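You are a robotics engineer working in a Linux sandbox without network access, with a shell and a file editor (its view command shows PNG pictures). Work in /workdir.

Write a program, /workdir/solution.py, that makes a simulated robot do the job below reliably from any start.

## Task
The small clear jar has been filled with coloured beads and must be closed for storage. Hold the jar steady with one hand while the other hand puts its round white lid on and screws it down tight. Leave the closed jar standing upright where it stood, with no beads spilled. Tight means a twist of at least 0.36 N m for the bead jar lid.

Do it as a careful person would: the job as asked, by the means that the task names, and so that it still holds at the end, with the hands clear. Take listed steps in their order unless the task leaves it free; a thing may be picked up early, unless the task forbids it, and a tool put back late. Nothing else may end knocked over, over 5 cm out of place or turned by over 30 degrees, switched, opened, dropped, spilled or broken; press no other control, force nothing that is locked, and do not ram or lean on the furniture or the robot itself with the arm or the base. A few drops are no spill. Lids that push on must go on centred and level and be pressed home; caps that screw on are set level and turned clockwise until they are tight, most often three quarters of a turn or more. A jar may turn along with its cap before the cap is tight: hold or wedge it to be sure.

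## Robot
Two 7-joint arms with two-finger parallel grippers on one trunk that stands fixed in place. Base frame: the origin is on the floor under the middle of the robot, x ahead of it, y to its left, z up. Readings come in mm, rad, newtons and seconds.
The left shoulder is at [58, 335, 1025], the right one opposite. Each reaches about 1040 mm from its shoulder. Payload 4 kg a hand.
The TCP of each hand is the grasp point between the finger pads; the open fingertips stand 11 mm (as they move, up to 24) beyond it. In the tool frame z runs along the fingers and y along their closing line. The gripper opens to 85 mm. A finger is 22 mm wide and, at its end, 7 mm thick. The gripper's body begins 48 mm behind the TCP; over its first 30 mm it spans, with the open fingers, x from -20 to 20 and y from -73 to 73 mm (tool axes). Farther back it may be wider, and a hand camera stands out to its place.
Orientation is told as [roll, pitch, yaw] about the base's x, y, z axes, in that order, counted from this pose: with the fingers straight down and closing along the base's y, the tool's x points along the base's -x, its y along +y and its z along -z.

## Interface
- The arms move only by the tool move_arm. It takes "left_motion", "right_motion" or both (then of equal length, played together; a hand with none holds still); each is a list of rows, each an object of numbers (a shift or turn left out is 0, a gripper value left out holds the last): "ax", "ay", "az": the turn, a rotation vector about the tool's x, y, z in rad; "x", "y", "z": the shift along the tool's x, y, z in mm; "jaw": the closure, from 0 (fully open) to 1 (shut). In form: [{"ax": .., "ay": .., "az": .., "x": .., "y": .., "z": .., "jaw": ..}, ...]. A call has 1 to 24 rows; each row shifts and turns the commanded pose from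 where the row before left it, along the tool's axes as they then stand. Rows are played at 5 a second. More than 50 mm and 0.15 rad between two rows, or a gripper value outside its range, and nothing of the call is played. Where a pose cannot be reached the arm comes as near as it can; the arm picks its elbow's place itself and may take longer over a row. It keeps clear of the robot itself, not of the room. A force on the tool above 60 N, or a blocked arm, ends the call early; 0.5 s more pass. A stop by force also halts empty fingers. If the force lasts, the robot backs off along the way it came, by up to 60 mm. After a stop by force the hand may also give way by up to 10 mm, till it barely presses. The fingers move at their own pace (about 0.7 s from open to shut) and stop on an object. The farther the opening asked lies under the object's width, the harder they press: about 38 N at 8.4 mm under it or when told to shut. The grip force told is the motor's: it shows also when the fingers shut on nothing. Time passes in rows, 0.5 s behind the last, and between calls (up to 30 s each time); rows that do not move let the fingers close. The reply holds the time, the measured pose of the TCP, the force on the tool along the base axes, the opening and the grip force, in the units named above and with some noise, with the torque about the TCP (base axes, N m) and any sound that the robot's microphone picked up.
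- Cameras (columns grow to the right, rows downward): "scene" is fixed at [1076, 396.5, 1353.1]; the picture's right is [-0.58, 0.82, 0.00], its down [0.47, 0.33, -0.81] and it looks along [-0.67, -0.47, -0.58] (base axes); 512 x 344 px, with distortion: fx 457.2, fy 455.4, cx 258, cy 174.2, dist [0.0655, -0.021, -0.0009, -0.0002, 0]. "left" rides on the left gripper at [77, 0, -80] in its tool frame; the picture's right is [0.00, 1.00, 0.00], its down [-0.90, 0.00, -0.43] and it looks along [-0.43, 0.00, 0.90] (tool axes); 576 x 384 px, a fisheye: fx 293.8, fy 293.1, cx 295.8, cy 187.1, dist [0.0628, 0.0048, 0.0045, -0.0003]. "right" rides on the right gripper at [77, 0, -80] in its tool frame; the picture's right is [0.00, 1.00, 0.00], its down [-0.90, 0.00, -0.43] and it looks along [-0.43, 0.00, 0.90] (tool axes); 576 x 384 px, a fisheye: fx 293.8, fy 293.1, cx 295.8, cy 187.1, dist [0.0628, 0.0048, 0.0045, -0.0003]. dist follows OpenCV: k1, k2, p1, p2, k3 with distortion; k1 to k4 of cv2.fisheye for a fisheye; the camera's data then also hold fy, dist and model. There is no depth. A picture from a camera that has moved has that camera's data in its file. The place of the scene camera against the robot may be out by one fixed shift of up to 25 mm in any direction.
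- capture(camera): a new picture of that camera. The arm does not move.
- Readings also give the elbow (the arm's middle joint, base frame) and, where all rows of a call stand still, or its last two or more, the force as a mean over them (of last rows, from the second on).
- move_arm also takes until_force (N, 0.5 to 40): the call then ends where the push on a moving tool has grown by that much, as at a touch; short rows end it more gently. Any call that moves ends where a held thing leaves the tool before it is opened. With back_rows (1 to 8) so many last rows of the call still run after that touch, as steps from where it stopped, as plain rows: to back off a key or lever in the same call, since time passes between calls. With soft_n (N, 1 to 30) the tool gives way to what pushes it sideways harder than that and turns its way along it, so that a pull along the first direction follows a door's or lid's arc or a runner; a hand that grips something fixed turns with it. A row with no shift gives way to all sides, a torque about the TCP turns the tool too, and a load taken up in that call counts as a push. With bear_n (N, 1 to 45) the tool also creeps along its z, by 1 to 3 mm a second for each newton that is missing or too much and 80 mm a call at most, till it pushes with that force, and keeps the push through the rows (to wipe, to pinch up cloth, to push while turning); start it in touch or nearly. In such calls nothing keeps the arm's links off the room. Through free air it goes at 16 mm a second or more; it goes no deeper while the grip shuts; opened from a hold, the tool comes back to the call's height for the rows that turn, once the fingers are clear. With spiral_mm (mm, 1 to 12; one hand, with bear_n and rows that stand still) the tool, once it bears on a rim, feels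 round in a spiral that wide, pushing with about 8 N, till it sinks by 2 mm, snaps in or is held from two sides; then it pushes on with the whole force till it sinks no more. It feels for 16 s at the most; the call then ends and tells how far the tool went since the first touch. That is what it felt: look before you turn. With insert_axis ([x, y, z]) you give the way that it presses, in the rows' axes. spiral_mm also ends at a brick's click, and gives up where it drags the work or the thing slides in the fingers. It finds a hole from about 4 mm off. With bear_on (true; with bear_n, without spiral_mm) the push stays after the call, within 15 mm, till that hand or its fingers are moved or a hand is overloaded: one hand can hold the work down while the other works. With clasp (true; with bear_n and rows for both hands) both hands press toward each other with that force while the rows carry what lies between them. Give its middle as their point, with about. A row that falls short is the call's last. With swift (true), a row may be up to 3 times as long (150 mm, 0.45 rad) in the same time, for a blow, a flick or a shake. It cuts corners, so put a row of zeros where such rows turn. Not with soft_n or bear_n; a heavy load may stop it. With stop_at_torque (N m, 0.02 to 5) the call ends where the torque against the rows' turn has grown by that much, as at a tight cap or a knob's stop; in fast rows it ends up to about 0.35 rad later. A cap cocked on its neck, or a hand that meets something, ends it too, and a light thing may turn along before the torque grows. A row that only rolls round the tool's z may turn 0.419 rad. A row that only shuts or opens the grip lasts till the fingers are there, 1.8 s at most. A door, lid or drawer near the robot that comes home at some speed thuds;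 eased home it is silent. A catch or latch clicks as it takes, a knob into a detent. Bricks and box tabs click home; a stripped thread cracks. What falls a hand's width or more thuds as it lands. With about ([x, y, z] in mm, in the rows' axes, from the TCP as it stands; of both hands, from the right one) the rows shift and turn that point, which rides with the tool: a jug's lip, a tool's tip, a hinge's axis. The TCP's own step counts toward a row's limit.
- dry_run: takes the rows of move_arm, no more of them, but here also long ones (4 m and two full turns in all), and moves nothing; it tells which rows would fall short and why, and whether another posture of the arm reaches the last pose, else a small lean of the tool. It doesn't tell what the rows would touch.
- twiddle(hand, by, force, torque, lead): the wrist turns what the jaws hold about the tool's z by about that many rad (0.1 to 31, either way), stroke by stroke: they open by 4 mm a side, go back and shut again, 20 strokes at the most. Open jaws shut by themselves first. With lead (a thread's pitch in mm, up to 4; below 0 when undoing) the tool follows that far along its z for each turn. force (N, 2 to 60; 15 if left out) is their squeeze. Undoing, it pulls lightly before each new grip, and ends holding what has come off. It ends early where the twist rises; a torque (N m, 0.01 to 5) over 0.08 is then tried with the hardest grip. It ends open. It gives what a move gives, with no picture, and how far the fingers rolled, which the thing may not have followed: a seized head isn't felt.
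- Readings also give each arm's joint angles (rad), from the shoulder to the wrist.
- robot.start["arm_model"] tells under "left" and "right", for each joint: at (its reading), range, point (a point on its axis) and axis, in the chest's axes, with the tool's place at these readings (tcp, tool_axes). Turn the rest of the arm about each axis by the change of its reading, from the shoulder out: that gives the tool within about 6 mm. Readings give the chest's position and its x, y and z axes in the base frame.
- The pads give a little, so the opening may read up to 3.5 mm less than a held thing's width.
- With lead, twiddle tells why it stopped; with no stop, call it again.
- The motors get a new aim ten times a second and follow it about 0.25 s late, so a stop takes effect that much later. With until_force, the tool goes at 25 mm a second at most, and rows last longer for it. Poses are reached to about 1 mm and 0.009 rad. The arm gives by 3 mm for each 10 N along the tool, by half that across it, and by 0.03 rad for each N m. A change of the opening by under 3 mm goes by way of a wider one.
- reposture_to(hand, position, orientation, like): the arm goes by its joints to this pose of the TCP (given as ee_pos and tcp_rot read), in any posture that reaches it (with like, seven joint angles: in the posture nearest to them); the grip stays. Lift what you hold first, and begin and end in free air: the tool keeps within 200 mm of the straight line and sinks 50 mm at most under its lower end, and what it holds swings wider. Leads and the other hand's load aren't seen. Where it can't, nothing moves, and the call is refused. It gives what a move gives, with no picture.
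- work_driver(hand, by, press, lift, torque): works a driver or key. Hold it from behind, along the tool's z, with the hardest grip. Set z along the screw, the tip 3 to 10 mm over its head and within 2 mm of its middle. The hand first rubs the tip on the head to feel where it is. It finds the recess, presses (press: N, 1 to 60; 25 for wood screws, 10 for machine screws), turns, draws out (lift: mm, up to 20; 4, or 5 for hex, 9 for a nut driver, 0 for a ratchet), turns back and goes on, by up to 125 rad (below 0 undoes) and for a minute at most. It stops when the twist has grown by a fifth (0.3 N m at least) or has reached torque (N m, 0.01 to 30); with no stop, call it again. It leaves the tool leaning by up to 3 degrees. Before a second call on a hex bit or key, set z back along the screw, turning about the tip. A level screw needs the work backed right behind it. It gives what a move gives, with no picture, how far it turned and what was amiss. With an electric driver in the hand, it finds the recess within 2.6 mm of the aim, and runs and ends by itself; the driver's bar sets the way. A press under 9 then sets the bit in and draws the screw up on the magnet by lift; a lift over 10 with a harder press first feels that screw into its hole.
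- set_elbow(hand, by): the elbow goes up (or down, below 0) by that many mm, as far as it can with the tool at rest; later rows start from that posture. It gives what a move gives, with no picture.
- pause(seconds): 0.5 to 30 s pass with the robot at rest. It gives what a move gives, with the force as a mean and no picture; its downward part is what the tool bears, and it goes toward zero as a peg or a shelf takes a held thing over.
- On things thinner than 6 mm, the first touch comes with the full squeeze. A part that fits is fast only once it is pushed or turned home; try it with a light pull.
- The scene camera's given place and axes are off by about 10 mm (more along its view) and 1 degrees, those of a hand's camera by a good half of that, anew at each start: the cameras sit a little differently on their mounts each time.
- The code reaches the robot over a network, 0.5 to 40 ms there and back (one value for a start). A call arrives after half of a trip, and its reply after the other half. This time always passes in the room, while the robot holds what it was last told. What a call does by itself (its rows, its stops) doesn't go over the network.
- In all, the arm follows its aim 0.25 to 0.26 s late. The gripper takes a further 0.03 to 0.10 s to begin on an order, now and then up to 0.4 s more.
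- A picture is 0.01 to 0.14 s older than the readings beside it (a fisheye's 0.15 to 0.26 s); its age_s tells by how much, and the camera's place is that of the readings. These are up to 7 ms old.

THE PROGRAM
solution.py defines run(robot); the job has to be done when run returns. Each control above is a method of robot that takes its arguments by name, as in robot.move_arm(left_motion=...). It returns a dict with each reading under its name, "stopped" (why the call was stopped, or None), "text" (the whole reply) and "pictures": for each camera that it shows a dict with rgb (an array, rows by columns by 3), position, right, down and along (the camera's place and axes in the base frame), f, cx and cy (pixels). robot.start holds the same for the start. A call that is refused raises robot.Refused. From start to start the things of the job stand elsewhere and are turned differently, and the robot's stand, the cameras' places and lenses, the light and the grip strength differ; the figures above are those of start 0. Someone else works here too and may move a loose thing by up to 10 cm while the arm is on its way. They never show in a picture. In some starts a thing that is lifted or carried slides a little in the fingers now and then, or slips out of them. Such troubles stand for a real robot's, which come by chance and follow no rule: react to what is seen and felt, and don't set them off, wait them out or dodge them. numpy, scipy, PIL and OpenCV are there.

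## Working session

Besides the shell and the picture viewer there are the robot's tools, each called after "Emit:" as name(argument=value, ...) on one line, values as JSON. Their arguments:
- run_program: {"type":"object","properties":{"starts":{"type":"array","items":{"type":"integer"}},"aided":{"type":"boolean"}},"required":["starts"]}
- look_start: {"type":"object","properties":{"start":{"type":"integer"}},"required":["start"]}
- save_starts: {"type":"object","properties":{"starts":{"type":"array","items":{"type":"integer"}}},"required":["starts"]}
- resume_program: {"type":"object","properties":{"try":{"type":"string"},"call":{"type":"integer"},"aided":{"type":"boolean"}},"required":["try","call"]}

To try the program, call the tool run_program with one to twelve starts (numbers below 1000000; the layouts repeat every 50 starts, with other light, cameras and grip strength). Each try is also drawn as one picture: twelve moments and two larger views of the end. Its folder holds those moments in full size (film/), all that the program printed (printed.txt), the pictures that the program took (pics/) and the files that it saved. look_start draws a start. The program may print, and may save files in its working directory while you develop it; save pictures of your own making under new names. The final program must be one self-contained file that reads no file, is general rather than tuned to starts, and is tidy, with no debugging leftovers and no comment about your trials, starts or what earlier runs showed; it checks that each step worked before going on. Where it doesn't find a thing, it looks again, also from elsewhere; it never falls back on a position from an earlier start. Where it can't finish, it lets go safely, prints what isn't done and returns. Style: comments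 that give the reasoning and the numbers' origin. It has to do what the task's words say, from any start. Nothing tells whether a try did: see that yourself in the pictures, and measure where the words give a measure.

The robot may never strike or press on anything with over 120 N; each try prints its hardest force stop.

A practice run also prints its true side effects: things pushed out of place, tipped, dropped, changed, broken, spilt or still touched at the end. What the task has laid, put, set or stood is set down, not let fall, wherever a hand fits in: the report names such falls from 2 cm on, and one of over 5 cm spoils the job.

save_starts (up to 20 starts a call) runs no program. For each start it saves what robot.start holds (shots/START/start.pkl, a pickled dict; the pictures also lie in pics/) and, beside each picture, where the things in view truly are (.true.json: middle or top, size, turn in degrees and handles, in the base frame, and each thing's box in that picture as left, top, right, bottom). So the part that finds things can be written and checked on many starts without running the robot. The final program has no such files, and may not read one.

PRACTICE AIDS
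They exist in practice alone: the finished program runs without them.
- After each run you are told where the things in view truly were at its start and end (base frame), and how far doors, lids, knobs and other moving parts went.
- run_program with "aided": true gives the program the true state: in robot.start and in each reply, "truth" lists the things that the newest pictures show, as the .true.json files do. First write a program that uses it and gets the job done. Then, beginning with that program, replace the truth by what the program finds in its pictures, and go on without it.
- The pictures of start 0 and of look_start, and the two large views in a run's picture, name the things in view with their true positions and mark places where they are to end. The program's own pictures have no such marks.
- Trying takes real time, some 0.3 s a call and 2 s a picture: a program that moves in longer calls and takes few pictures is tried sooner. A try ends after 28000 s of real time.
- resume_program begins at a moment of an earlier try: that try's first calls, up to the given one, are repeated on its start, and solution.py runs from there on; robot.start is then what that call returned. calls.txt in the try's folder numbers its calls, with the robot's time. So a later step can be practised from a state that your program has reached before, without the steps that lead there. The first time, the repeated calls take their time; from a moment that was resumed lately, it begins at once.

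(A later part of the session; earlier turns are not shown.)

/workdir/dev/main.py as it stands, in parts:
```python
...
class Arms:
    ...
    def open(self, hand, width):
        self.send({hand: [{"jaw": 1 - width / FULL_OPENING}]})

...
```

```bash
cd /workdir; cat dev/dbg.py; cat dev/t25.py; cat dev/t21.py; cat dev/mkset.py; ls runs | tail -40; cat dev/mont.py
```

```text
# ======== development wrapper
import pickle as _pk, time as _tm
np.set_printoptions(precision=2,suppress=True,linewidth=220)
_run=run
class _Spy:
    def __init__(s,r): s.r=r; s.start=r.start; s.Refused=r.Refused; s.n=0; s.log=[]; s.last=r.start; s.f=open('trace.txt','w'); s.notes=[]
    def truth(s,r):
        return ' '.join('%s%s y%s t%s'%(t['name'][5:].replace('jar lid','lid'),t['centre'],t.get('yaw'),t.get('tilt')) for t in r.get('truth',[]) if 'bead jar' in t['name'])
    def say(s,*a): print(*a,file=s.f,flush=True)
    def move_arm(s,**k):
        r=s.r.move_arm(**k); s.n+=1; s.last=r
        for h in HANDS:
            if h+'_motion' in k: s.say(s.n,'t',r['time_s'],h[0],len(k[h+'_motion']),'p',r[h+'_ee_pos'],'F',r[h+'_ft_force'],'T',r[h+'_wrist_torque'],'w',r[h+'_width'],r[h+'_finger_force'],'j',np.round(r[h+'_joint angles'],1)[[0,2,4,6]],(r['stopped'] or '').replace('the force on the tool changed by as much as was asked','TOUCH')[:150].split('; the commanded')[0],[l for l in r['text'].split('\n') if not l.startswith(('time_s','left_','right_','chest','stopped','left joints','right joints'))] or '')
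        return r
    def reposture_to(s,**k):
        r=s.r.reposture_to(**k); s.n+=1; s.last=r; h=k['hand']; s.say(s.n,'t',r['time_s'],'reposture',h,r[h+'_ee_pos'],r[h+'_joint angles'],r['stopped']); return r
    def capture(s,**k):
        r=s.r.capture(**k); s.n+=1; c=k['camera']
        s.log.append(dict(n=s.n,cam=c,pic=r['pictures'][c],read={a:b for a,b in r.items() if a!='pictures'},last={a:b for a,b in s.last.items() if a!='pictures'},tag=''))
        s.say(s.n,'shot',c,s.truth(r)); return r
def _wrap(owner,name,spy,show=True):
    f=getattr(owner,name) if not isinstance(owner,dict) else owner[name]
    def g(*a,**k):
        t=_tm.process_time()
        out=f(*a,**k); o=out
        if name=='calibrate': o=(out[0],len(out[1]),a[0][0].mount.place)
        spy.say('   >>',name,[x for x in a if isinstance(x,(str,float,np.ndarray))],'->',o,'%.1fs'%(_tm.process_time()-t)); return out
    if isinstance(owner,dict): owner[name]=g
    else: setattr(owner,name,g)
def run(robot):
    spy=_Spy(robot)
    for n in ('calibrate',): _wrap(globals(),n,spy)
    for n in ('see','find','hold_jar','see_lid_near','seat_lid','screw_lid','carry','let_go'): _wrap(Job,n,spy)
    for n in ('work_spot','carrying_plan'): _wrap(Desk,n,spy)
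    f=fit_lid
    def fl(*a,**k):
        o=f(*a,**k); spy.say('      fit',len(a[0]),o[0],np.degrees(o[1][:2]),round(o[2],2)); return o
    globals()['fit_lid']=fl
    tw=Arms.twist
    def t2(s,h,a):
        o=tw(s,h,a)
        if h=='left': spy.say('      twist %.2f %.2f'%(tw(s,'right',a),o),a,s.force('left'),s.pose('left')[0])
        return o
    Arms.twist=t2
    import builtins
    def pr(*a,**k):
        builtins.print(*a,**k)
        if 'file' not in k: builtins.print('##',*a,file=spy.f,flush=True)
    globals()['print']=pr
    try: _run(spy)
    finally:
        _pk.dump(spy.log,open('log.pkl','wb')); print('calls',spy.n,'t',spy.last['time_s'])
exec(open('t23.py').read().split('for var in')[0])
import time
lab=[]
for s in S:
    if s['kind']!='air': continue
    t=np.array(s['truth']['centre'])+UP*5.5; tilt=s['truth'].get('tilt',0)
    n=s['normal'] if s['normal'] is not None else UP
    if abs(lean(n)-tilt)>1.2 or (s['n']==224 and '19' in s['run']): continue
    a,_,_=fit_lid([s['above']],t,n,3)
    tt,m,sh=fit_lid([s['side']],a,n,5,reaches=(4,2.5,1.5,1.2))
    a,_,_=fit_lid([s['above']],a,m,3)
    lab.append((s,a,m))
def circle(normal,n=36):
    across=np.cross(normal,[1.,0,0]); across/=np.linalg.norm(across); a=np.linspace(0,2*np.pi,n,endpoint=False)
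    return np.c_[np.cos(a),np.sin(a)]@np.array([np.cross(across,normal),across])
def contrast(view,tops,normal,w):
    sp=circle(normal)
    ins,out=(view.sample(view.lid_cues,tops[:,None]+sp*(main.LID_R+d),np.nan) for d in (-w,w))
    return np.tanh(np.nan_to_num(ins-out).max(2)/CL).mean(1)
def est(s,top,normal,w):
    side,above=s['side'],s['above']
    k=np.arange(-9,9.1,1.5)
    tops=top+np.array([(x,y,z) for x in k for y in (-1.5,0,1.5) for z in k])@above.tool.T
    best=(-9,)
    for d in np.arange(-21,22,3):
        n=tip(normal,above.tool[:,1],d)
        sc=contrast(side,tops,n,w)+contrast(above,tops,n,w)
        if sc.max()>best[0]: best=(sc.max(),tops[sc.argmax()],n)
    _,top,n=best
    t,n,sh2=fit_lid([side],top,n,5,reaches=(3,2,1.2))
    top,_,sh=fit_lid([above],top,n,3,reaches=(3,2,1.2))
    return top,n,sh,sh2,np.linalg.norm(t-top)
for CL,w in ((0.15,1.5),(0.3,1.5),(0.08,1.5),(0.15,1.0),(0.15,2.0)):
    E=[];t0=time.time()
    for s,t,n in lab:
        g=t+s['above'].tool@(rng.uniform(-1,1,3)*[6,1,6])
        top,m,sh,sh2,d=est(s,g,tip(n,s['above'].tool[:,1],rng.uniform(-15,15)),w)
        E.append((np.degrees(np.linalg.norm(m-n)),np.linalg.norm(top-t),sh,sh2,d))
    E=np.array(E); print(CL,w,len(E),'lean err pct',np.percentile(E[:,0],[50,90,97,100]),'pos',np.percentile(E[:,1],[50,97,100]),'share',np.percentile(E[:,2],[0,3]).round(2).tolist(),np.percentile(E[:,3],[0,3]).round(2).tolist(),'d',np.percentile(E[:,4],[50,97,100]),(time.time()-t0)/len(E))
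import pickle,sys,numpy as np,main
from main import *
np.set_printoptions(precision=1,suppress=True,linewidth=200)
S=pickle.load(open('/tmp/set1.pkl','rb'))
# keep only lid_cues to be light
out=[]
for s in S:
    for k in ('above','side'):
        if k in s:
            v=View(*s[k]); v.rgb=v.rgb.astype(np.uint8); 
            for a in ('bare','white','green','pink'): delattr(v,a)
            v.lid_cues=v.lid_cues.astype(np.float16); s[k]=v
pickle.dump(S,open('/tmp/set1v.pkl','wb'))
# builds a set of (side, above) view pairs with the lid in hand
import sys,glob,pickle,numpy as np
from multiprocessing import Pool
import main
from main import *
R0=np.diag([-1.,1,-1])
def load(run):
    log=pickle.load(open(f'{run}/log.pkl','rb')); d={}
    for cam in HANDS:
        out=[];m=None
        for e in log:
            if e['cam']!=cam: continue
            s=e['last']; pose=np.array(s[cam+'_ee_pos']),Rotation.from_euler('xyz',s[cam+'_tcp_rot']).as_matrix()@R0
            if m is None: m=Mount(e['pic'],pose)
            out.append((e,pose,m))
        vs=[View(e['pic'],p,m) for e,p,m in out[:6]]
        h,pts=calibrate(vs); d[cam]=(out,h,pts)
    return d
def one(run):
    d=load(run); L={e['n']:(e,p,m) for e,p,m in d['left'][0]}; res=[]; Rg=None
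    for e,p,m in d['right'][0]:
        s=e['last']; T={t['name']:t for t in e['read'].get('truth',[])}
        if 'bead jar lid' not in T: continue
        t=T['bead jar lid']
        if 47.5<s['right_width']<52:
            if t['centre'][2]<810: Rg=p[1]; res.append(dict(run=run[-12:],n=e['n'],kind='desk',above=(e['pic'],p,m),truth=t,hs=(d['left'][1],d['right'][1])))
            elif e['n']-1 in L:
                el,pl,ml=L[e['n']-1]
                res.append(dict(run=run[-12:],n=e['n'],kind='air',above=(e['pic'],p,m),side=(el['pic'],pl,ml),truth=t,jar=T.get('bead jar'),hs=(d['left'][1],d['right'][1]),normal=None if Rg is None else p[1]@Rg.T@UP))
    return res
if __name__=='__main__':
    runs=[r for a in sys.argv[2:] for r in sorted(glob.glob('/workdir/runs/%s_start*'%a))]
    with Pool(4) as P: out=sum(P.map(one,runs),[])
    pickle.dump(out,open(sys.argv[1],'wb')); print(len(out))
004_start0
005_start0
006_start0
007_start0
008_start0
009_start0
010_start0
010_start1
010_start10
010_start2
010_start20
010_start21
010_start27
010_start3
011_start0
012_start1
012_start2
012_start3
012_start4
012_start5
012_start6
012_start7
012_start8
013_start3
013_start5
013_start7
013_start9
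014_start10
014_start11
014_start12
014_start13
014_start14
014_start15
014_start16
014_start17
014_start18
014_start19
014_start7
014_start9
015_start13
import sys,glob,cv2,numpy as np
def mont(ims,cols=3,w=576,h=384,gamma=.7):
    T=[(255*(cv2.resize(i,(w,h))/255.)**gamma).astype(np.uint8) for i in ims]
    while len(T)%cols: T.append(T[0]*0)
    return np.vstack([np.hstack(T[j:j+cols]) for j in range(0,len(T),cols)])
if __name__=='__main__':
    fs=sys.argv[2:]; ims=[]
    for f in fs:
        im=cv2.imread(f); cv2.putText(im,f.split('/')[0 if 'runs' not in f else 1][-9:]+' '+f.split('/')[-1],(4,14),0,.45,(0,255,255)); ims.append(im)
    cv2.imwrite('/tmp/a.png',mont(ims,int(sys.argv[1])))
```

```bash
cd /workdir; grep -h -o "\['.*" runs/01[2-5]*/trace.txt | sed 's/[0-9.-]\+/N/g' | sort | uniq -c | sort -rn | head -20; grep -h "reach" runs/01[2-5]*/trace.txt | cut -c1-700 | head -5; cat dev/t23.py | head -40; nproc; free -g
```

```text
     69 ['jar'] N> (npNfloatN(N), array([N, N, N])) Ns
     64 ['jar'] N> (npNfloatN(N), array([N,  N, N])) Ns
     63 ['lid'] N> (npNfloatN(N), array([N, N, N])) Ns
     39 ['lid'] N> (npNfloatN(N), array([ N, N,  N])) Ns
     24 ['right hand out of reach, approached as far as the arm can: row N (row N: joint N, N at its end (N is at the shoulder); short by N mm and N rad)']
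     23 ['jar'] N> (npNfloatN(N), array([ N, N,  N])) Ns
     17 ['jar'] N> (npNfloatN(N), array([N, N, N ])) Ns
     15 ['jar'] N> [array([N, N, N])] Ns
     14 ['jar'] N> (npNfloatN(N), array([N,   N, N])) Ns
     11 ['jar'] N> [array([N,  N, N])] Ns
     10 ['jar'] N> (npNfloatN(N), array([N, N , N])) Ns
      8 ['jar'] N> (npNfloatN(N), array([N  , N  , N])) Ns
      7 ['jar'] N> (npNfloatN(N), array([N , N, N])) Ns
      7 ['jar'] N> (npNfloatN(N), array([N  , N , N])) Ns
      7 ['jar', 'lid'] N> [array([N, N, N]), array([N, N, N])] Ns
      7 ['jar', 'lid'] N> [array([N,   N, N]), array([ N, N,  N])] Ns
      5 ['lid'] N> (npNfloatN(N), array([ N, N ,  N])) Ns
      5 ['jar'] N> (npNfloatN(N), array([N,   N , N])) Ns
      5 ['jar'] N> (npNfloatN(N), array([N , N , N])) Ns
      5 ['jar', 'lid'] N> [array([N,  N, N]), array([N, N, N])] Ns
41 t 59.6 r 13 p [793.6, -9.1, 908.4] F [-0.2, -0.1, 0.0] T [-0.03, -0.01, 0.02] w 85.2 0.0 el 1191.6  ['right hand out of reach, approached as far as the arm can: row 12 (row 12: joint 1, 5 at its end (1 is at the shoulder); short by 6.0 mm and 0.017 rad)']
42 t 60.4 r 2 p [793.6, -8.2, 907.7] F [0.4, -0.3, 0.0] T [0.01, -0.01, -0.02] w 85.2 0.1 el 1191.9  ['right hand out of reach, approached as far as the arm can: row 1 (row 1: joint 1, 5 at its end (1 is at the shoulder); short by 8.0 mm and 0.0 rad)']
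43 t 61.1 r 2 p [795.0, -7.4, 907.4] F [-0.7, 0.0, -0.3] T [0.03, -0.04, -0.05] w 85.2 0.0 el 1189.2  ['right hand out of reach, approached as far as the arm can: row 1 (row 1: joint 1, 5 at its end (1 is at the shoulder); short by 8.0 mm and 0.017 rad)']
## Setback: the right hand does not reach its pose
55 t 79.0 r 13 p [796.6, -11.5, 907.6] F [0.3, 0.3, 0.6] T [0.01, -0.01, 0.02] w 85.2 0.0 el 1193.9  ['right hand out of reach, approached as far as the arm can: row 12 (row 12: joint 1, 5 at its end (1 is at the shoulder); short by 10.0 mm and 0.017 rad)']
import pickle,sys,numpy as np,main
from main import *
np.set_printoptions(precision=1,suppress=True,linewidth=200)
S=pickle.load(open('/tmp/set1v.pkl','rb'))
for s in S:
    for k in ('above','side'):
        if k in s: s[k].lid_cues=s[k].lid_cues.astype(np.float32)
main.LID_R=24.0
rng=np.random.default_rng(0)
def tip(n,axis,deg): return Rotation.from_rotvec(axis*np.radians(deg)).apply(n)
def est(s,top,normal,var):
    side,above=s['side'],s['above']
    top,_,sh=fit_lid([above],top,normal,3)
    if var==0:
        t,n,sh2=fit_lid([side],top,normal,5,reaches=(4,2.5,1.5,1.2))
    elif var==1:
        c=[fit_lid([side],top,tip(normal,above.tool[:,1],d),5,reaches=(3,2,1.2)) for d in (-10,0,10)]
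        t,n,sh2=max(c,key=lambda g:g[2]-0.05*max(np.linalg.norm(g[0]-top)-3,0))
    elif var==2:
        t,n,sh2=fit_lid([side,above],top,normal,5,reaches=(5,3,2))
        t,n,sh2=fit_lid([side],t,n,5,reaches=(2,1.2))
    top,_,sh=fit_lid([above],top,n,3,reaches=(2,1.2))
    return top,n,sh,sh2,np.linalg.norm(t-top)
for var in (0,1,2):
  for slide in (0,5,10,15):
    E=[]
    for s in S:
        if s['kind']!='air': continue
        t=np.array(s['truth']['centre'])+UP*5.5; tilt=s['truth'].get('tilt',0)
        n=s['normal'] if s['normal'] is not None else UP
        if abs(lean(n)-tilt)>1.2: continue
        g=t+rng.normal(0,1,3)*(1+slide/7)
        top,m,sh,sh2,d=est(s,g,tip(n,s['above'].tool[:,1],slide*rng.choice([-1,1])),var)
        E.append((np.degrees(np.linalg.norm(m-n)),np.linalg.norm(top-t),sh,sh2,d))
    E=np.array(E); print(var,slide,len(E),'lean err pct',np.percentile(E[:,0],[50,90,97,100]),'pos',np.percentile(E[:,1],[50,97,100]),'share',np.percentile(E[:,2],[0,3]).round(2).tolist(),np.percentile(E[:,3],[0,3]).round(2).tolist(),'d',np.percentile(E[:,4],[50,97,100]))
2
               total        used        free      shared  buff/cache   available
Mem:               3           0           3           0           0           3
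Swap:              0           0           0
```

```bash
cd /workdir; cut -c1-210 runs/014_start16/trace.txt | sed -n 30,200p
```

```text
21 t 33.4 r 6 p [640.1, -199.9, 1020.5] F [-0.7, 0.0, -0.4] T [-0.02, 0.01, 0.02] w 85.2 0.1 j [ 0.5  0.4  1.4 -1.4]  
22 shot left jar[792.0, 135.0, 828.0] y-104.0 t0 lid[770.0, -40.0, 805.0] y-90.0 t0
   >> see ['jar'] -> (np.float32(2.256403), array([795.42, 131.99, 800.43])) 0.1s
      fit 1 [769.43 -39.11 811.43] [0. 0.] 0.96
   >> see ['lid'] -> (np.float32(1.38962), array([769.43, -39.11, 800.43])) 0.1s
23 shot right jar[792.0, 135.0, 828.0] y-104.0 t0 lid[770.0, -40.0, 805.0] y-90.0 t0
   >> see ['jar'] -> (np.float32(1.6880722), array([791.95, 124.95, 800.43])) 0.5s
      fit 1 [770.43 -40.14 811.43] [0. 0.] 1.0
   >> see ['lid'] -> (np.float32(1.4257922), array([770.43, -40.14, 800.43])) 0.1s
24 t 36.1 l 6 p [637.4, 360.4, 1057.8] F [0.3, 0.1, -0.1] T [0.04, 0.0, -0.02] w 85.6 0.1 j [ 0.6  0.9  2.2 -2.2]  
24 t 36.1 r 6 p [639.7, -359.4, 1058.5] F [-0.3, -0.3, 0.5] T [-0.01, -0.01, -0.02] w 85.2 0.1 j [ 0.7  0.9  2.2 -2.2]  
   >> find ['jar', 'lid'] -> [array([795.42, 131.99, 800.43]), array([770.43, -40.14, 800.43])] 0.8s
25 t 39.8 r 15 p [795.6, 125.2, 903.7] F [0.2, -0.1, 0.6] T [0.03, 0.02, 0.01] w 85.2 0.0 j [ 0.5  0.4  2.  -1.9]  
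26 t 40.7 r 2 p [793.3, 125.1, 907.5] F [-0.1, -0.9, -0.3] T [0.04, 0.0, -0.01] w 85.2 0.1 j [ 0.5  0.4  2.  -1.9]  
27 shot right jar[792.0, 135.0, 828.0] y-104.0 t0 lid[770.0, -40.0, 805.0] y-90.0 t0
   >> see ['jar'] -> (np.float32(3.5930276), array([792.8 , 135.4 , 800.43])) 0.1s
28 t 44.4 r 15 p [640.5, -360.8, 1060.5] F [0.4, 0.1, -0.2] T [0.01, -0.02, 0.04] w 85.2 0.1 j [ 0.6  0.9  2.2 -2.2]  
29 t 45.5 l 2 p [637.3, 360.1, 1057.6] F [0.2, 0.1, 0.7] T [0.04, -0.02, 0.0] w 70.6 0.1 j [ 0.6  0.9  2.2 -2.2]  
30 t 49.0 l 13 p [792.5, 143.7, 906.5] F [0.2, 0.3, 0.5] T [-0.01, 0.04, -0.02] w 70.6 0.1 j [-0.1  0.   1.8 -1.1]  
31 shot left jar[792.0, 135.0, 828.0] y-104.0 t0 lid[770.0, -40.0, 805.0] y-90.0 t0
   >> see ['jar'] -> (np.float32(3.4449637), array([791.85, 134.35, 800.43])) 0.1s
32 t 50.0 l 2 p [792.4, 143.0, 892.7] F [0.5, 0.6, -0.6] T [0.02, 0.0, 0.0] w 70.6 0.0 j [-0.1  0.   1.8 -1.1]  
33 t 53.5 l 15 p [790.8, 143.9, 828.0] F [-0.3, -0.9, 0.5] T [0.01, -0.01, -0.02] w 70.6 0.1 j [-0.1  0.   1.8 -1.1]  
34 t 55.3 l 2 p [790.8, 143.9, 828.1] F [-0.2, -0.6, 0.3] T [0.02, 0.01, 0.01] w 45.7 32.1 j [-0.1  0.   1.8 -1.1]  
   >> hold_jar [array([795.42, 131.99, 800.43]), np.float64(-80.0), np.float64(68.0)] -> [793.41 135.51 800.43] 0.2s
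35 t 56.5 r 2 p [640.2, -360.6, 1060.2] F [-0.1, 0.1, 0.7] T [-0.02, -0.01, -0.03] w 62.3 0.1 j [ 0.6  0.9  2.2 -2.2]  
36 t 59.2 r 11 p [765.4, -47.4, 904.9] F [0.6, -0.1, -0.7] T [0.0, 0.01, -0.02] w 62.3 0.0 j [ 0.4  0.4  1.8 -1.5]  
37 shot right jar[792.0, 135.0, 828.0] y-104.0 t0 lid[770.0, -40.0, 805.0] y-90.0 t0
      fit 1 [770.38 -38.51 811.43] [0. 0.] 0.88
   >> see ['lid'] -> (np.float32(1.4285715), array([770.38, -38.51, 800.43])) 0.1s
38 t 60.1 r 2 p [766.2, -46.4, 890.9] F [-0.4, 0.1, -0.4] T [0.04, -0.02, -0.01] w 62.3 0.0 j [ 0.4  0.4  1.8 -1.5]  
39 t 63.7 r 15 p [766.3, -45.0, 826.5] F [0.0, 0.8, -0.3] T [0.01, 0.01, -0.01] w 62.3 0.1 j [ 0.4  0.3  1.6 -1.3]  
40 t 65.3 r 2 p [766.2, -45.0, 826.7] F [1.1, 0.3, 0.6] T [-0.01, 0.01, 0.01] w 49.0 32.7 j [ 0.4  0.3  1.6 -1.3]  
41 shot right jar[792.0, 135.0, 828.0] y-104.0 t0 lid[770.0, -40.0, 806.0] y-90.0 t0
      fit 1 [771.18 -39.95 811.43] [0. 0.] 0.96
      fit 1 [771.48 -39.89 810.04] [0. 0.] 1.0
42 t 67.0 r 6 p [764.9, -44.4, 891.6] F [-0.1, -0.1, -0.2] T [0.03, 0.0, 0.02] w 49.0 33.4 j [ 0.4  0.4  1.8 -1.5]  
43 t 69.2 r 8 p [790.6, 128.5, 893.9] F [0.3, 0.0, -1.2] T [0.02, 0.05, 0.01] w 49.0 33.0 j [ 0.5  0.4  2.  -1.9]  
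44 shot left jar[792.0, 135.0, 828.0] y-104.0 t0 lid[793.0, 134.0, 873.0] y-72.0 t0
45 shot right jar[792.0, 135.0, 828.0] y-104.0 t0 lid[793.0, 134.0, 873.0] y-72.0 t0
      fit 2 [794.38 135.07 878.15] [3.45 0.89] 0.81
      fit 2 [794.56 134.89 874.56] [  1.44 -10.16] 0.83
      fit 1 [795.66 129.39 869.46] [-0.87 -7.31] 0.81
      fit 1 [794.37 135.02 875.07] [-0.87 -7.31] 0.97
   >> see_lid_near [array([793.41, 135.51, 877.43]), array([0., 0., 1.])] -> (array([794.11, 134.86, 876.46]), array([-0.02, -0.13,  0.99])) 0.1s
46 t 70.2 r 2 p [789.3, 131.5, 892.1] F [0.7, 1.4, -0.1] T [-0.09, 0.07, 0.0] w 49.0 32.4 j [ 0.5  0.5  2.1 -2.1]  
47 t 72.7 r 18 p [789.9, 131.2, 886.0] F [0.2, -0.2, 1.4] T [0.06, 0.02, 0.01] w 49.0 32.4 j [ 0.5  0.5  2.1 -2.1] stopped in row 10 (right hand): TOUCH 
48 shot left jar[792.0, 134.0, 828.0] y-104.0 t0 lid[792.0, 134.0, 864.0] y-72.0 t7
49 shot right jar[792.0, 134.0, 828.0] y-104.0 t0 lid[792.0, 134.0, 864.0] y-72.0 t7
      fit 2 [793.97 135.69 869.14] [7.58 8.69] 0.76
      fit 2 [793.09 134.78 866.27] [-2.55 -5.84] 0.76
      fit 1 [791.86 133.16 868.47] [1.09 7.03] 0.94
      fit 1 [793.36 135.8  866.89] [1.09 7.03] 1.0
   >> see_lid_near [array([793.13, 135.29, 867.84]), array([-0., -0.,  1.])] -> (array([793.12, 135.83, 868.29]), array([0.02, 0.12, 0.99])) 0.1s
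50 t 73.9 r 3 p [790.3, 129.8, 890.4] F [0.1, -1.4, -0.1] T [-0.03, -0.03, 0.02] w 49.0 32.8 j [ 0.5  0.5  2.1 -2.1]  
51 t 75.0 r 3 p [790.7, 125.6, 888.1] F [-0.6, -1.0, -0.8] T [0.03, -0.06, -0.01] w 49.0 32.8 j [ 0.5  0.4  2.  -1.9]  
52 t 77.6 r 18 p [790.4, 126.7, 882.7] F [0.1, -0.6, 0.8] T [0.05, 0.04, 0.0] w 49.0 32.8 j [ 0.5  0.4  2.  -1.9] stopped in row 10 (right hand): TOUCH 
53 shot left jar[792.0, 135.0, 828.0] y-104.0 t0 lid[793.0, 132.0, 862.0] y-72.0 t0
54 shot right jar[792.0, 135.0, 828.0] y-104.0 t0 lid[793.0, 132.0, 862.0] y-72.0 t0
      fit 2 [794.19 132.93 867.05] [3.53 1.47] 0.78
      fit 2 [793.97 132.72 863.73] [ -3.09 -10.28] 0.71
      fit 1 [793.04 130.23 865.64] [0.6  1.53] 0.88
      fit 1 [794.27 133.61 864.49] [0.6  1.53] 0.96
   >> see_lid_near [array([793.92, 133.35, 865.71]), array([0., 0., 1.])] -> (array([794.01, 133.47, 865.88]), array([0.01, 0.03, 1.  ])) 0.1s
55 t 78.8 r 3 p [790.3, 126.2, 887.9] F [0.0, -1.3, -0.4] T [0.02, -0.01, -0.03] w 49.0 33.4 j [ 0.5  0.4  2.  -1.9]  
56 t 79.8 r 2 p [790.4, 127.4, 888.2] F [-0.3, 0.3, -0.7] T [0.02, 0.03, -0.01] w 49.0 32.8 j [ 0.5  0.4  2.  -1.9]  
57 t 82.3 r 18 p [791.2, 128.7, 882.7] F [-0.4, 0.3, 1.5] T [0.04, -0.02, -0.02] w 49.0 32.3 j [ 0.5  0.4  2.  -1.9] stopped in row 10 (right hand): TOUCH 
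58 shot left jar[792.0, 135.0, 828.0] y-104.0 t0 lid[794.0, 134.0, 862.0] y-72.0 t0
59 shot right jar[792.0, 135.0, 828.0] y-104.0 t0 lid[794.0, 134.0, 862.0] y-72.0 t0
      fit 2 [795.24 135.   866.73] [4.57 1.29] 0.64
      fit 2 [794.8  134.73 863.34] [ -3.57 -11.84] 0.69
      fit 1 [796.81 129.12 856.53] [-5.06 -7.73] 0.81
      fit 1 [794.61 134.84 864.13] [-5.06 -7.73] 0.99
   >> see_lid_near [array([794.81, 135.47, 865.88]), array([0.01, 0.03, 1.  ])] -> (array([794.34, 134.7 , 865.52]), array([-0.09, -0.13,  0.99])) 0.1s
60 t 83.5 r 3 p [791.9, 127.5, 887.7] F [0.2, -0.2, 0.1] T [0.0, 0.03, 0.0] w 49.0 32.6 j [ 0.5  0.4  2.  -1.9]  
61 t 85.3 r 3 p [790.5, 131.8, 888.7] F [-0.3, -0.1, -0.5] T [0.01, -0.01, -0.02] w 49.0 33.1 j [ 0.4  0.8  1.9 -2.3]  
62 t 88.8 r 18 p [792.2, 132.3, 880.7] F [-0.2, 0.8, 2.1] T [0.06, -0.04, 0.0] w 49.0 32.6 j [ 0.4  1.1  1.6 -2.3] stopped in row 13 (right hand): TOUCH 
63 shot left jar[792.0, 135.0, 828.0] y-104.0 t0 lid[793.0, 135.0, 859.0] y-72.0 t9
64 shot right jar[792.0, 135.0, 828.0] y-104.0 t0 lid[793.0, 135.0, 859.0] y-72.0 t9
      fit 2 [795.24 136.52 863.6 ] [10.84  8.41] 0.69
      fit 2 [794.   135.81 861.09] [-1.39 -4.64] 0.67
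      fit 1 [793.2  134.34 863.01] [4.35 6.8 ] 0.9
      fit 1 [794.44 136.69 861.29] [4.35 6.8 ] 1.0
   >> see_lid_near [array([793.97, 136.09, 862.71]), array([-0., -0.,  1.])] -> (array([794.29, 136.73, 862.7 ]), array([0.08, 0.12, 0.99])) 0.1s
65 t 90.5 r 3 p [791.5, 131.8, 884.7] F [0.2, 0.5, 0.7] T [0.03, -0.03, -0.02] w 49.0 32.5 j [ 0.4  1.1  1.6 -2.3]  
66 t 91.9 r 3 p [788.1, 127.6, 889.4] F [0.0, -0.2, -0.3] T [0.01, 0.03, -0.01] w 49.0 32.8 j [ 0.6  1.   1.5 -1.9]  
67 t 94.3 r 18 p [787.9, 127.6, 883.1] F [-1.0, -0.5, 2.7] T [0.05, 0.0, -0.03] w 49.0 32.8 j [ 0.6  1.   1.5 -1.9] stopped in row 10 (right hand): TOUCH 
68 shot left jar[792.0, 135.0, 828.0] y-104.0 t0 lid[790.0, 133.0, 862.0] y-72.0 t1
69 shot right jar[792.0, 135.0, 828.0] y-104.0 t0 lid[790.0, 133.0, 862.0] y-72.0 t1
      fit 2 [791.87 133.91 866.84] [5.23 3.01] 0.69
      fit 2 [791.49 133.45 863.45] [ -0.7  -11.45] 0.79
      fit 1 [791.44 129.69 859.19] [-0.25 -8.61] 0.81
      fit 1 [791.44 133.42 864.6 ] [-0.25 -8.61] 1.0
   >> see_lid_near [array([791.22, 134.04, 865.91]), array([0., 0., 1.])] -> (array([791.19, 133.3 , 866.  ]), array([-0.  , -0.15,  0.99])) 0.1s
70 t 95.6 r 3 p [788.2, 128.0, 887.7] F [0.3, 0.8, 0.2] T [0.0, -0.02, 0.01] w 49.0 33.2 j [ 0.6  1.   1.5 -1.9]  
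71 t 96.7 r 3 p [787.8, 132.5, 888.5] F [-0.1, 0.1, 0.5] T [0.02, 0.0, -0.02] w 49.0 32.1 j [ 0.6  1.1  1.6 -2.1]  
72 t 98.4 r 18 p [788.5, 132.5, 886.7] F [-1.2, -0.1, 1.9] T [0.0, 0.02, 0.01] w 49.0 32.9 j [ 0.6  1.1  1.6 -2.1] stopped in row 6 (right hand): TOUCH 
73 shot left jar[792.0, 134.0, 828.0] y-104.0 t0 lid[791.0, 135.0, 865.0] y-72.0 t10
74 shot right jar[792.0, 134.0, 828.0] y-104.0 t0 lid[791.0, 135.0, 865.0] y-72.0 t10
      fit 2 [792.5  136.66 869.72] [ 6.89 12.94] 0.81
      fit 2 [792.06 135.46 867.46] [ 0.5  -0.34] 0.76
      fit 1 [790.88 133.63 869.09] [ 1.08 10.14] 0.92
      fit 1 [792.09 136.36 867.61] [ 1.08 10.14] 1.0
   >> see_lid_near [array([791.75, 135.6 , 868.93]), array([-0., -0.,  1.])] -> (array([791.84, 136.45, 869.  ]), array([0.02, 0.18, 0.98])) 0.1s
75 t 99.7 r 3 p [789.4, 132.4, 891.2] F [0.1, -0.1, -0.1] T [0.0, -0.01, 0.0] w 49.0 32.4 j [ 0.6  1.1  1.6 -2.1]  
76 t 100.8 r 3 p [787.4, 127.5, 888.0] F [-0.7, -0.3, -0.6] T [0.01, -0.01, 0.03] w 49.0 32.7 j [ 0.6  1.   1.5 -1.8]  
77 t 103.3 r 18 p [788.6, 126.9, 882.3] F [-0.1, 0.2, 0.9] T [-0.02, 0.0, -0.02] w 49.0 32.9 j [ 0.6  1.   1.4 -1.8] stopped in row 10 (right hand): TOUCH 
78 shot left jar[792.0, 134.0, 828.0] y-104.0 t0 lid[791.0, 133.0, 861.0] y-72.0 t1
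79 shot right jar[792.0, 134.0, 828.0] y-104.0 t0 lid[791.0, 133.0, 861.0] y-72.0 t1
      fit 2 [792.58 133.42 866.4 ] [3.63 0.09] 0.72
      fit 2 [792.26 133.24 863.28] [ -3.86 -11.37] 0.6
      fit 1 [791.01 131.53 865.63] [-0.42 -0.88] 0.93
      fit 1 [792.5  133.97 863.99] [-0.42 -0.88] 0.99
   >> see_lid_near [array([792.21, 133.85, 865.61]), array([0., 0., 1.])] -> (array([792.23, 133.82, 865.37]), array([-0.01, -0.02,  1.  ])) 0.1s
80 t 104.6 r 3 p [787.9, 126.4, 886.7] F [0.1, 0.9, -0.4] T [0.0, -0.01, -0.02] w 49.0 32.6 j [ 0.6  1.   1.5 -1.8]  
81 t 105.7 r 3 p [792.2, 127.2, 887.9] F [-0.1, -1.3, -0.4] T [0.01, -0.01, 0.02] w 49.0 32.3 j [ 0.6  1.   1.5 -1.8]  
82 t 108.2 r 18 p [791.7, 128.5, 882.6] F [-0.7, 1.3, 0.6] T [-0.03, 0.03, 0.0] w 49.0 33.0 j [ 0.6  1.   1.5 -1.8] stopped in row 10 (right hand): TOUCH 
83 shot left jar[792.0, 135.0, 828.0] y-104.0 t0 lid[794.0, 135.0, 862.0] y-72.0 t1
84 shot right jar[792.0, 135.0, 828.0] y-104.0 t0 lid[794.0, 135.0, 862.0] y-72.0 t1
      fit 2 [795.77 135.14 866.69] [4.33 1.06] 0.76
      fit 2 [795.39 134.81 863.58] [ -3.23 -11.52] 0.68
      fit 1 [794.37 132.54 865.43] [-0.15 -0.09] 0.99
      fit 1 [795.54 135.65 864.32] [-0.15 -0.09] 1.0
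   >> see_lid_near [array([795.29, 135.41, 865.66]), array([-0.01, -0.02,  1.  ])] -> (array([795.28, 135.49, 865.7 ]), array([-0., -0.,  1.])) 0.1s
85 t 109.4 r 3 p [791.6, 128.2, 887.2] F [0.5, -1.0, -0.2] T [0.0, 0.0, 0.01] w 49.0 33.2 j [ 0.6  1.   1.5 -1.8]  
86 t 110.5 r 3 p [789.6, 131.0, 888.4] F [-0.2, 0.1, -0.2] T [0.02, -0.01, 0.0] w 49.0 32.4 j [ 0.6  1.   1.5 -1.8]  
87 t 113.2 r 18 p [789.1, 131.0, 882.7] F [-0.3, 0.3, 0.3] T [-0.01, -0.02, -0.05] w 49.0 32.7 j [ 0.6  1.   1.5 -1.8] stopped in row 11 (right hand): TOUCH 
88 shot left jar[792.0, 135.0, 828.0] y-104.0 t0 lid[792.0, 137.0, 862.0] y-72.0 t1
89 shot right jar[792.0, 135.0, 828.0] y-104.0 t0 lid[792.0, 137.0, 862.0] y-72.0 t1
      fit 2 [792.91 137.25 867.27] [ 3.09 -0.89] 0.78
      fit 2 [792.74 137.28 864.64] [-2.49 -9.69] 0.78
      fit 1 [791.81 134.69 865.35] [0.26 0.66] 0.85
      fit 1 [793.01 138.16 864.66] [0.26 0.66] 0.96
   >> see_lid_near [array([792.68, 137.99, 865.8 ]), array([-0., -0.,  1.])] -> (array([792.74, 138.01, 866.05]), array([0.  , 0.01, 1.  ])) 0.1s
90 t 114.4 r 3 p [789.5, 130.6, 887.3] F [-0.4, 0.4, 0.6] T [0.01, 0.01, -0.01] w 49.0 33.1 j [ 0.6  1.   1.5 -1.8]  
91 t 115.3 r 2 p [786.6, 127.9, 887.7] F [-0.5, 0.5, 0.3] T [0.0, -0.01, -0.04] w 49.0 32.7 j [ 0.6  1.   1.5 -1.8]  
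92 t 117.9 r 18 p [786.2, 128.2, 882.4] F [0.3, 0.8, 0.4] T [0.0, -0.01, 0.01] w 49.0 32.2 j [ 0.6  1.   1.5 -1.8] stopped in row 10 (right hand): TOUCH 
93 shot left jar[792.0, 135.0, 828.0] y-104.0 t0 lid[789.0, 134.0, 862.0] y-72.0 t1
94 shot right jar[792.0, 135.0, 828.0] y-104.0 t0 lid[789.0, 134.0, 862.0] y-72.0 t1
      fit 2 [790.27 134.69 866.64] [3.75 0.12] 0.74
      fit 2 [789.88 134.52 863.75] [ -3.41 -11.1 ] 0.76
      fit 1 [790.45 130.48 859.22] [-3.05 -7.69] 0.9
      fit 1 [789.88 134.79 863.76] [-3.05 -7.69] 0.99
   >> see_lid_near [array([789.88, 135.23, 865.76]), array([0.  , 0.01, 1.  ])] -> (array([789.61, 134.63, 865.15]), array([-0.05, -0.13,  0.99])) 0.1s
95 t 119.1 r 3 p [786.5, 128.2, 887.7] F [-0.6, 0.0, 0.3] T [-0.01, 0.0, -0.03] w 49.0 32.8 j [ 0.6  1.   1.5 -1.8]  
96 t 120.6 r 4 p [792.5, 133.5, 890.0] F [0.6, -0.5, 0.5] T [-0.03, 0.0, 0.02] w 49.0 32.5 j [ 0.5  1.1  1.6 -2.2]  
97 t 123.3 r 18 p [792.2, 133.8, 881.2] F [-0.9, 0.1, 0.5] T [-0.06, 0.02, 0.0] w 49.0 32.1 j [ 0.5  1.1  1.6 -2.2] stopped in row 11 (right hand): TOUCH 
98 shot left jar[792.0, 134.0, 828.0] y-104.0 t0 lid[794.0, 137.0, 860.0] y-72.0 t8
99 shot right jar[792.0, 134.0, 828.0] y-104.0 t0 lid[794.0, 137.0, 860.0] y-72.0 t8
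      fit 2 [795.77 138.28 864.11] [9.61 9.95] 0.71
      fit 2 [794.68 137.43 862.04] [-0.2  -2.97] 0.67
      fit 1 [793.76 136.09 863.67] [2.92 7.1 ] 0.92
      fit 1 [795.02 138.26 861.72] [2.92 7.1 ] 0.96
   >> see_lid_near [array([794.61, 137.75, 863.06]), array([-0., -0.,  1.])] -> (array([794.83, 138.3 , 863.13]), array([0.05, 0.12, 0.99])) 0.1s
100 t 124.6 r 3 p [792.6, 132.7, 887.3] F [-0.9, -0.4, -1.2] T [-0.03, -0.01, 0.05] w 49.0 32.4 j [ 0.5  1.1  1.6 -2.2]  
101 t 125.7 r 3 p [792.6, 126.7, 889.0] F [-0.2, -0.8, -0.2] T [0.01, -0.02, -0.02] w 49.0 32.5 j [ 0.6  1.   1.5 -1.9]  
102 t 128.5 r 18 p [792.5, 126.2, 882.6] F [-0.7, 0.6, 1.0] T [0.02, 0.02, -0.02] w 49.0 33.2 j [ 0.6  1.   1.5 -1.8] stopped in row 11 (right hand): TOUCH 
103 shot left jar[792.0, 135.0, 828.0] y-104.0 t0 lid[795.0, 132.0, 862.0] y-72.0 t0
104 shot right jar[792.0, 135.0, 828.0] y-104.0 t0 lid[795.0, 132.0, 862.0] y-72.0 t0
      fit 2 [796.71 132.86 866.33] [4.14 2.52] 0.71
      fit 2 [796.3  132.38 864.41] [-0.97 -8.26] 0.69
      fit 1 [795.52 129.5  864.82] [-0.26  1.22] 0.94
      fit 1 [796.36 133.21 864.45] [-0.26  1.22] 1.0
   >> see_lid_near [array([796.11, 132.97, 865.43]), array([0., 0., 1.])] -> (array([796.09, 133.07, 865.84]), array([-0.  ,  0.02,  1.  ])) 0.1s
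105 t 129.7 r 3 p [792.6, 125.4, 887.5] F [0.2, 0.5, 0.0] T [-0.04, -0.03, 0.01] w 49.0 33.2 j [ 0.6  1.   1.5 -1.8]  
106 t 130.8 r 3 p [787.4, 127.8, 888.6] F [0.4, 0.3, -0.8] T [0.03, -0.04, 0.0] w 49.0 32.8 j [ 0.6  1.   1.5 -1.8]  
107 t 133.4 r 18 p [787.0, 128.3, 882.6] F [0.4, -0.1, 0.6] T [0.05, -0.03, 0.01] w 49.0 32.2 j [ 0.6  1.   1.5 -1.8] stopped in row 11 (right hand): TOUCH 
108 shot left jar[792.0, 135.0, 828.0] y-104.0 t0 lid[790.0, 134.0, 861.0] y-72.0 t0
109 shot right jar[792.0, 135.0, 828.0] y-104.0 t0 lid[790.0, 134.0, 861.0] y-72.0 t0
      fit 2 [791.01 134.73 866.6 ] [3.91 1.03] 0.81
      fit 2 [790.41 134.43 864.3 ] [-5.93 -9.14] 0.74
```

```bash
cd /workdir; python3 - <<'E'
import re,glob,numpy as np
for f in sorted(glob.glob('runs/01[24]*/trace.txt')):
    L=open(f).read().split('\n'); cur=[]; out=[]
    for l in L:
        m=re.search(r">> see \['(\w+)'\] -> \(np.float\d+\(([-\d.e]+)\), array\(\[\s*([-\d.]+)\s*,\s*([-\d.]+)",l)
        if m: cur.append((m[1],float(m[2]),float(m[3]),float(m[4])))
        if '>> find' in l:
            two="'lid'" in l
            c=cur[-4:] if two else cur[-2:]
            if two: out.append('J %.1f %.1f d%.0f L %.1f %.1f d%.0f'%(c[0][1],c[2][1],np.hypot(c[0][2]-c[2][2],c[0][3]-c[2][3]),c[1][1],c[3][1],np.hypot(c[1][2]-c[3][2],c[1][3]-c[3][3])))
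            else: out.append('C %.1f %.1f d%.0f'%(c[0][1],c[1][1],np.hypot(c[0][2]-c[1][2],c[0][3]-c[1][3])))
            cur=[]
    print(f[5:16],' | '.join(out[:5]))
E
grep -h -B3 "left the tool" runs/014*/trace.txt | cut -c1-220
```

```text
012_start1/ J 0.7 1.3 d12 L 1.3 1.4 d8 | J 1.8 1.9 d4 L 1.3 1.4 d7 | C 1.3 1.2 d4 | C 0.8 1.1 d1
012_start2/ J 1.9 0.7 d6 L 1.3 1.4 d4 | J 2.4 1.3 d12 L 1.3 1.4 d3 | C 1.4 1.3 d1 | C 0.8 1.0 d313
012_start3/ J 3.0 1.6 d3 L 1.3 1.4 d3 | C 1.4 1.1 d4
012_start4/ J 1.5 1.1 d8 L 1.3 1.3 d1 | J 1.9 1.8 d2 L 1.3 1.4 d0 | C 1.4 1.3 d1 | C 1.0 1.2 d3
012_start5/ J 1.9 2.5 d2 L 1.2 1.4 d1 | C 1.2 1.3 d1
012_start6/ J 1.4 1.6 d2 L 1.3 1.4 d2 | J 2.3 2.2 d3 L 1.2 1.4 d2 | C 1.3 1.3 d2 | C 1.0 1.0 d5
012_start7/ J 1.7 0.7 d9 L 1.3 1.4 d2 | J 2.3 1.7 d1 L 1.3 1.4 d2 | J 2.4 1.2 d3 L 1.2 1.4 d1 | J 2.4 1.2 d2 L 1.3 1.4 d2 | J 2.4 1.7 d1 L 1.3 1.4 d1
012_start8/ J 2.2 0.0 d356 L 1.4 1.4 d7 | J 2.3 1.9 d3 L 1.3 1.3 d6 | C 1.3 1.3 d4 | C 1.0 0.4 d290
014_start10 J 2.1 0.0 d38 L 1.3 1.4 d1 | J 1.2 1.7 d10 L 1.2 1.4 d3 | C 1.4 1.2 d4 | C 0.7 1.0 d319
014_start11 J 1.2 2.8 d14 L 1.4 1.4 d7 | J 1.7 2.8 d13 L 1.4 1.4 d6 | J 1.1 2.8 d10 L 1.4 1.4 d4 | J 1.7 2.8 d10 L 1.4 1.4 d5 | J 1.8 2.8 d13 L 1.4 1.4 d5
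014_start12 J 2.5 2.1 d4 L 1.4 1.4 d4 | C 1.2 1.3 d3
014_start13 J 0.4 2.5 d10 L 1.3 1.4 d6 | J 2.1 2.1 d5 L 1.3 1.4 d5 | C 1.4 1.3 d3 | C 1.0 1.4 d3
014_start14 J 1.9 1.7 d6 L 1.3 1.3 d1 | J 0.9 1.0 d9 L 1.3 1.4 d3 | C 1.3 1.2 d4 | C 1.2 1.1 d1
014_start15 J 1.5 1.0 d7 L 1.2 1.4 d1 | J 2.3 2.1 d3 L 1.3 1.4 d2 | C 1.3 1.2 d2 | C 1.1 1.1 d3
014_start16 J 2.3 1.7 d8 L 1.4 1.4 d1 | J 2.4 1.1 d9 L 1.4 1.4 d2 | J 2.4 0.8 d9 L 1.4 1.4 d2 | C 1.4 1.3 d1
014_start17 J 2.2 0.6 d14 L 1.2 1.4 d1 | J 2.3 1.1 d10 L 1.3 1.4 d2 | C 1.4 1.2 d0 | C 1.1 1.1 d2
014_start18 J 2.0 1.4 d16 L 1.2 1.4 d2 | J 1.9 1.4 d6 L 1.2 1.4 d4 | C 1.4 1.3 d3 | C 0.9 1.2 d6
014_start19 J 1.2 0.5 d16 L 1.3 1.4 d1 | J 2.4 0.8 d11 L 1.3 1.4 d1 | J 1.6 0.5 d9 L 1.4 1.4 d2 | J 2.4 0.7 d10 L 1.4 1.4 d2 | J 1.7 0.4 d10 L 1.4 1.4 d1
014_start7/ J 1.3 0.6 d7 L 1.3 1.4 d4 | J 2.2 1.9 d5 L 1.3 1.4 d3 | C 1.2 1.3 d3 | C 0.4 1.1 d469
014_start9/ J 0.2 2.4 d7 L 1.3 1.4 d4 | J 2.2 2.2 d1 L 1.3 1.4 d2 | C 1.3 1.2 d3 | C 0.6 1.0 d471
225 shot right jar[792.0, 134.0, 828.0] y-105.0 t1 lid[771.0, -40.0, 806.0] y-90.0 t0
      fit 1 [771.73 -39.64 811.43] [0. 0.] 0.92
      fit 1 [772.07 -39.66 809.98] [0. 0.] 1.0
226 t 275.4 r 6 p [767.3, -45.5, 890.8] F [1.3, 0.2, -0.1] T [-0.04, 0.0, -0.01] w 0.2 25.9 j [ 0.6  0.9  1.5 -1.5] stopped in row 6 (right hand): the held thing left the tool 
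## Setback: a move was stopped: stopped in row 6 (right hand): the held thing left the tool; the commanded pose is now the measured one
--
      fit 1 [866.73 -87.82 811.19] [0. 0.] 1.0
60 t 97.2 r 6 p [860.1, -96.3, 886.1] F [1.0, 0.7, -0.9] T [0.03, 0.02, 0.02] w 49.2 20.8 j [ 0.3  0.5  1.9 -1.7]  
61 t 98.1 r 2 p [863.9, -96.8, 890.5] F [0.1, 0.9, -0.9] T [-0.01, 0.02, -0.02] w 49.2 20.9 j [ 0.3  0.5  1.9 -1.8]  
62 t 100.5 r 12 p [801.5, 80.7, 892.8] F [-0.9, 1.7, 0.2] T [-0.14, -0.07, -0.08] w 0.0 16.9 j [ 0.5  0.4  1.9 -1.8] stopped in row 10 (right hand): the held thing left the tool 
## Setback: a move was stopped: stopped in row 10 (right hand): the held thing left the tool; the commanded pose is now the measured one
```

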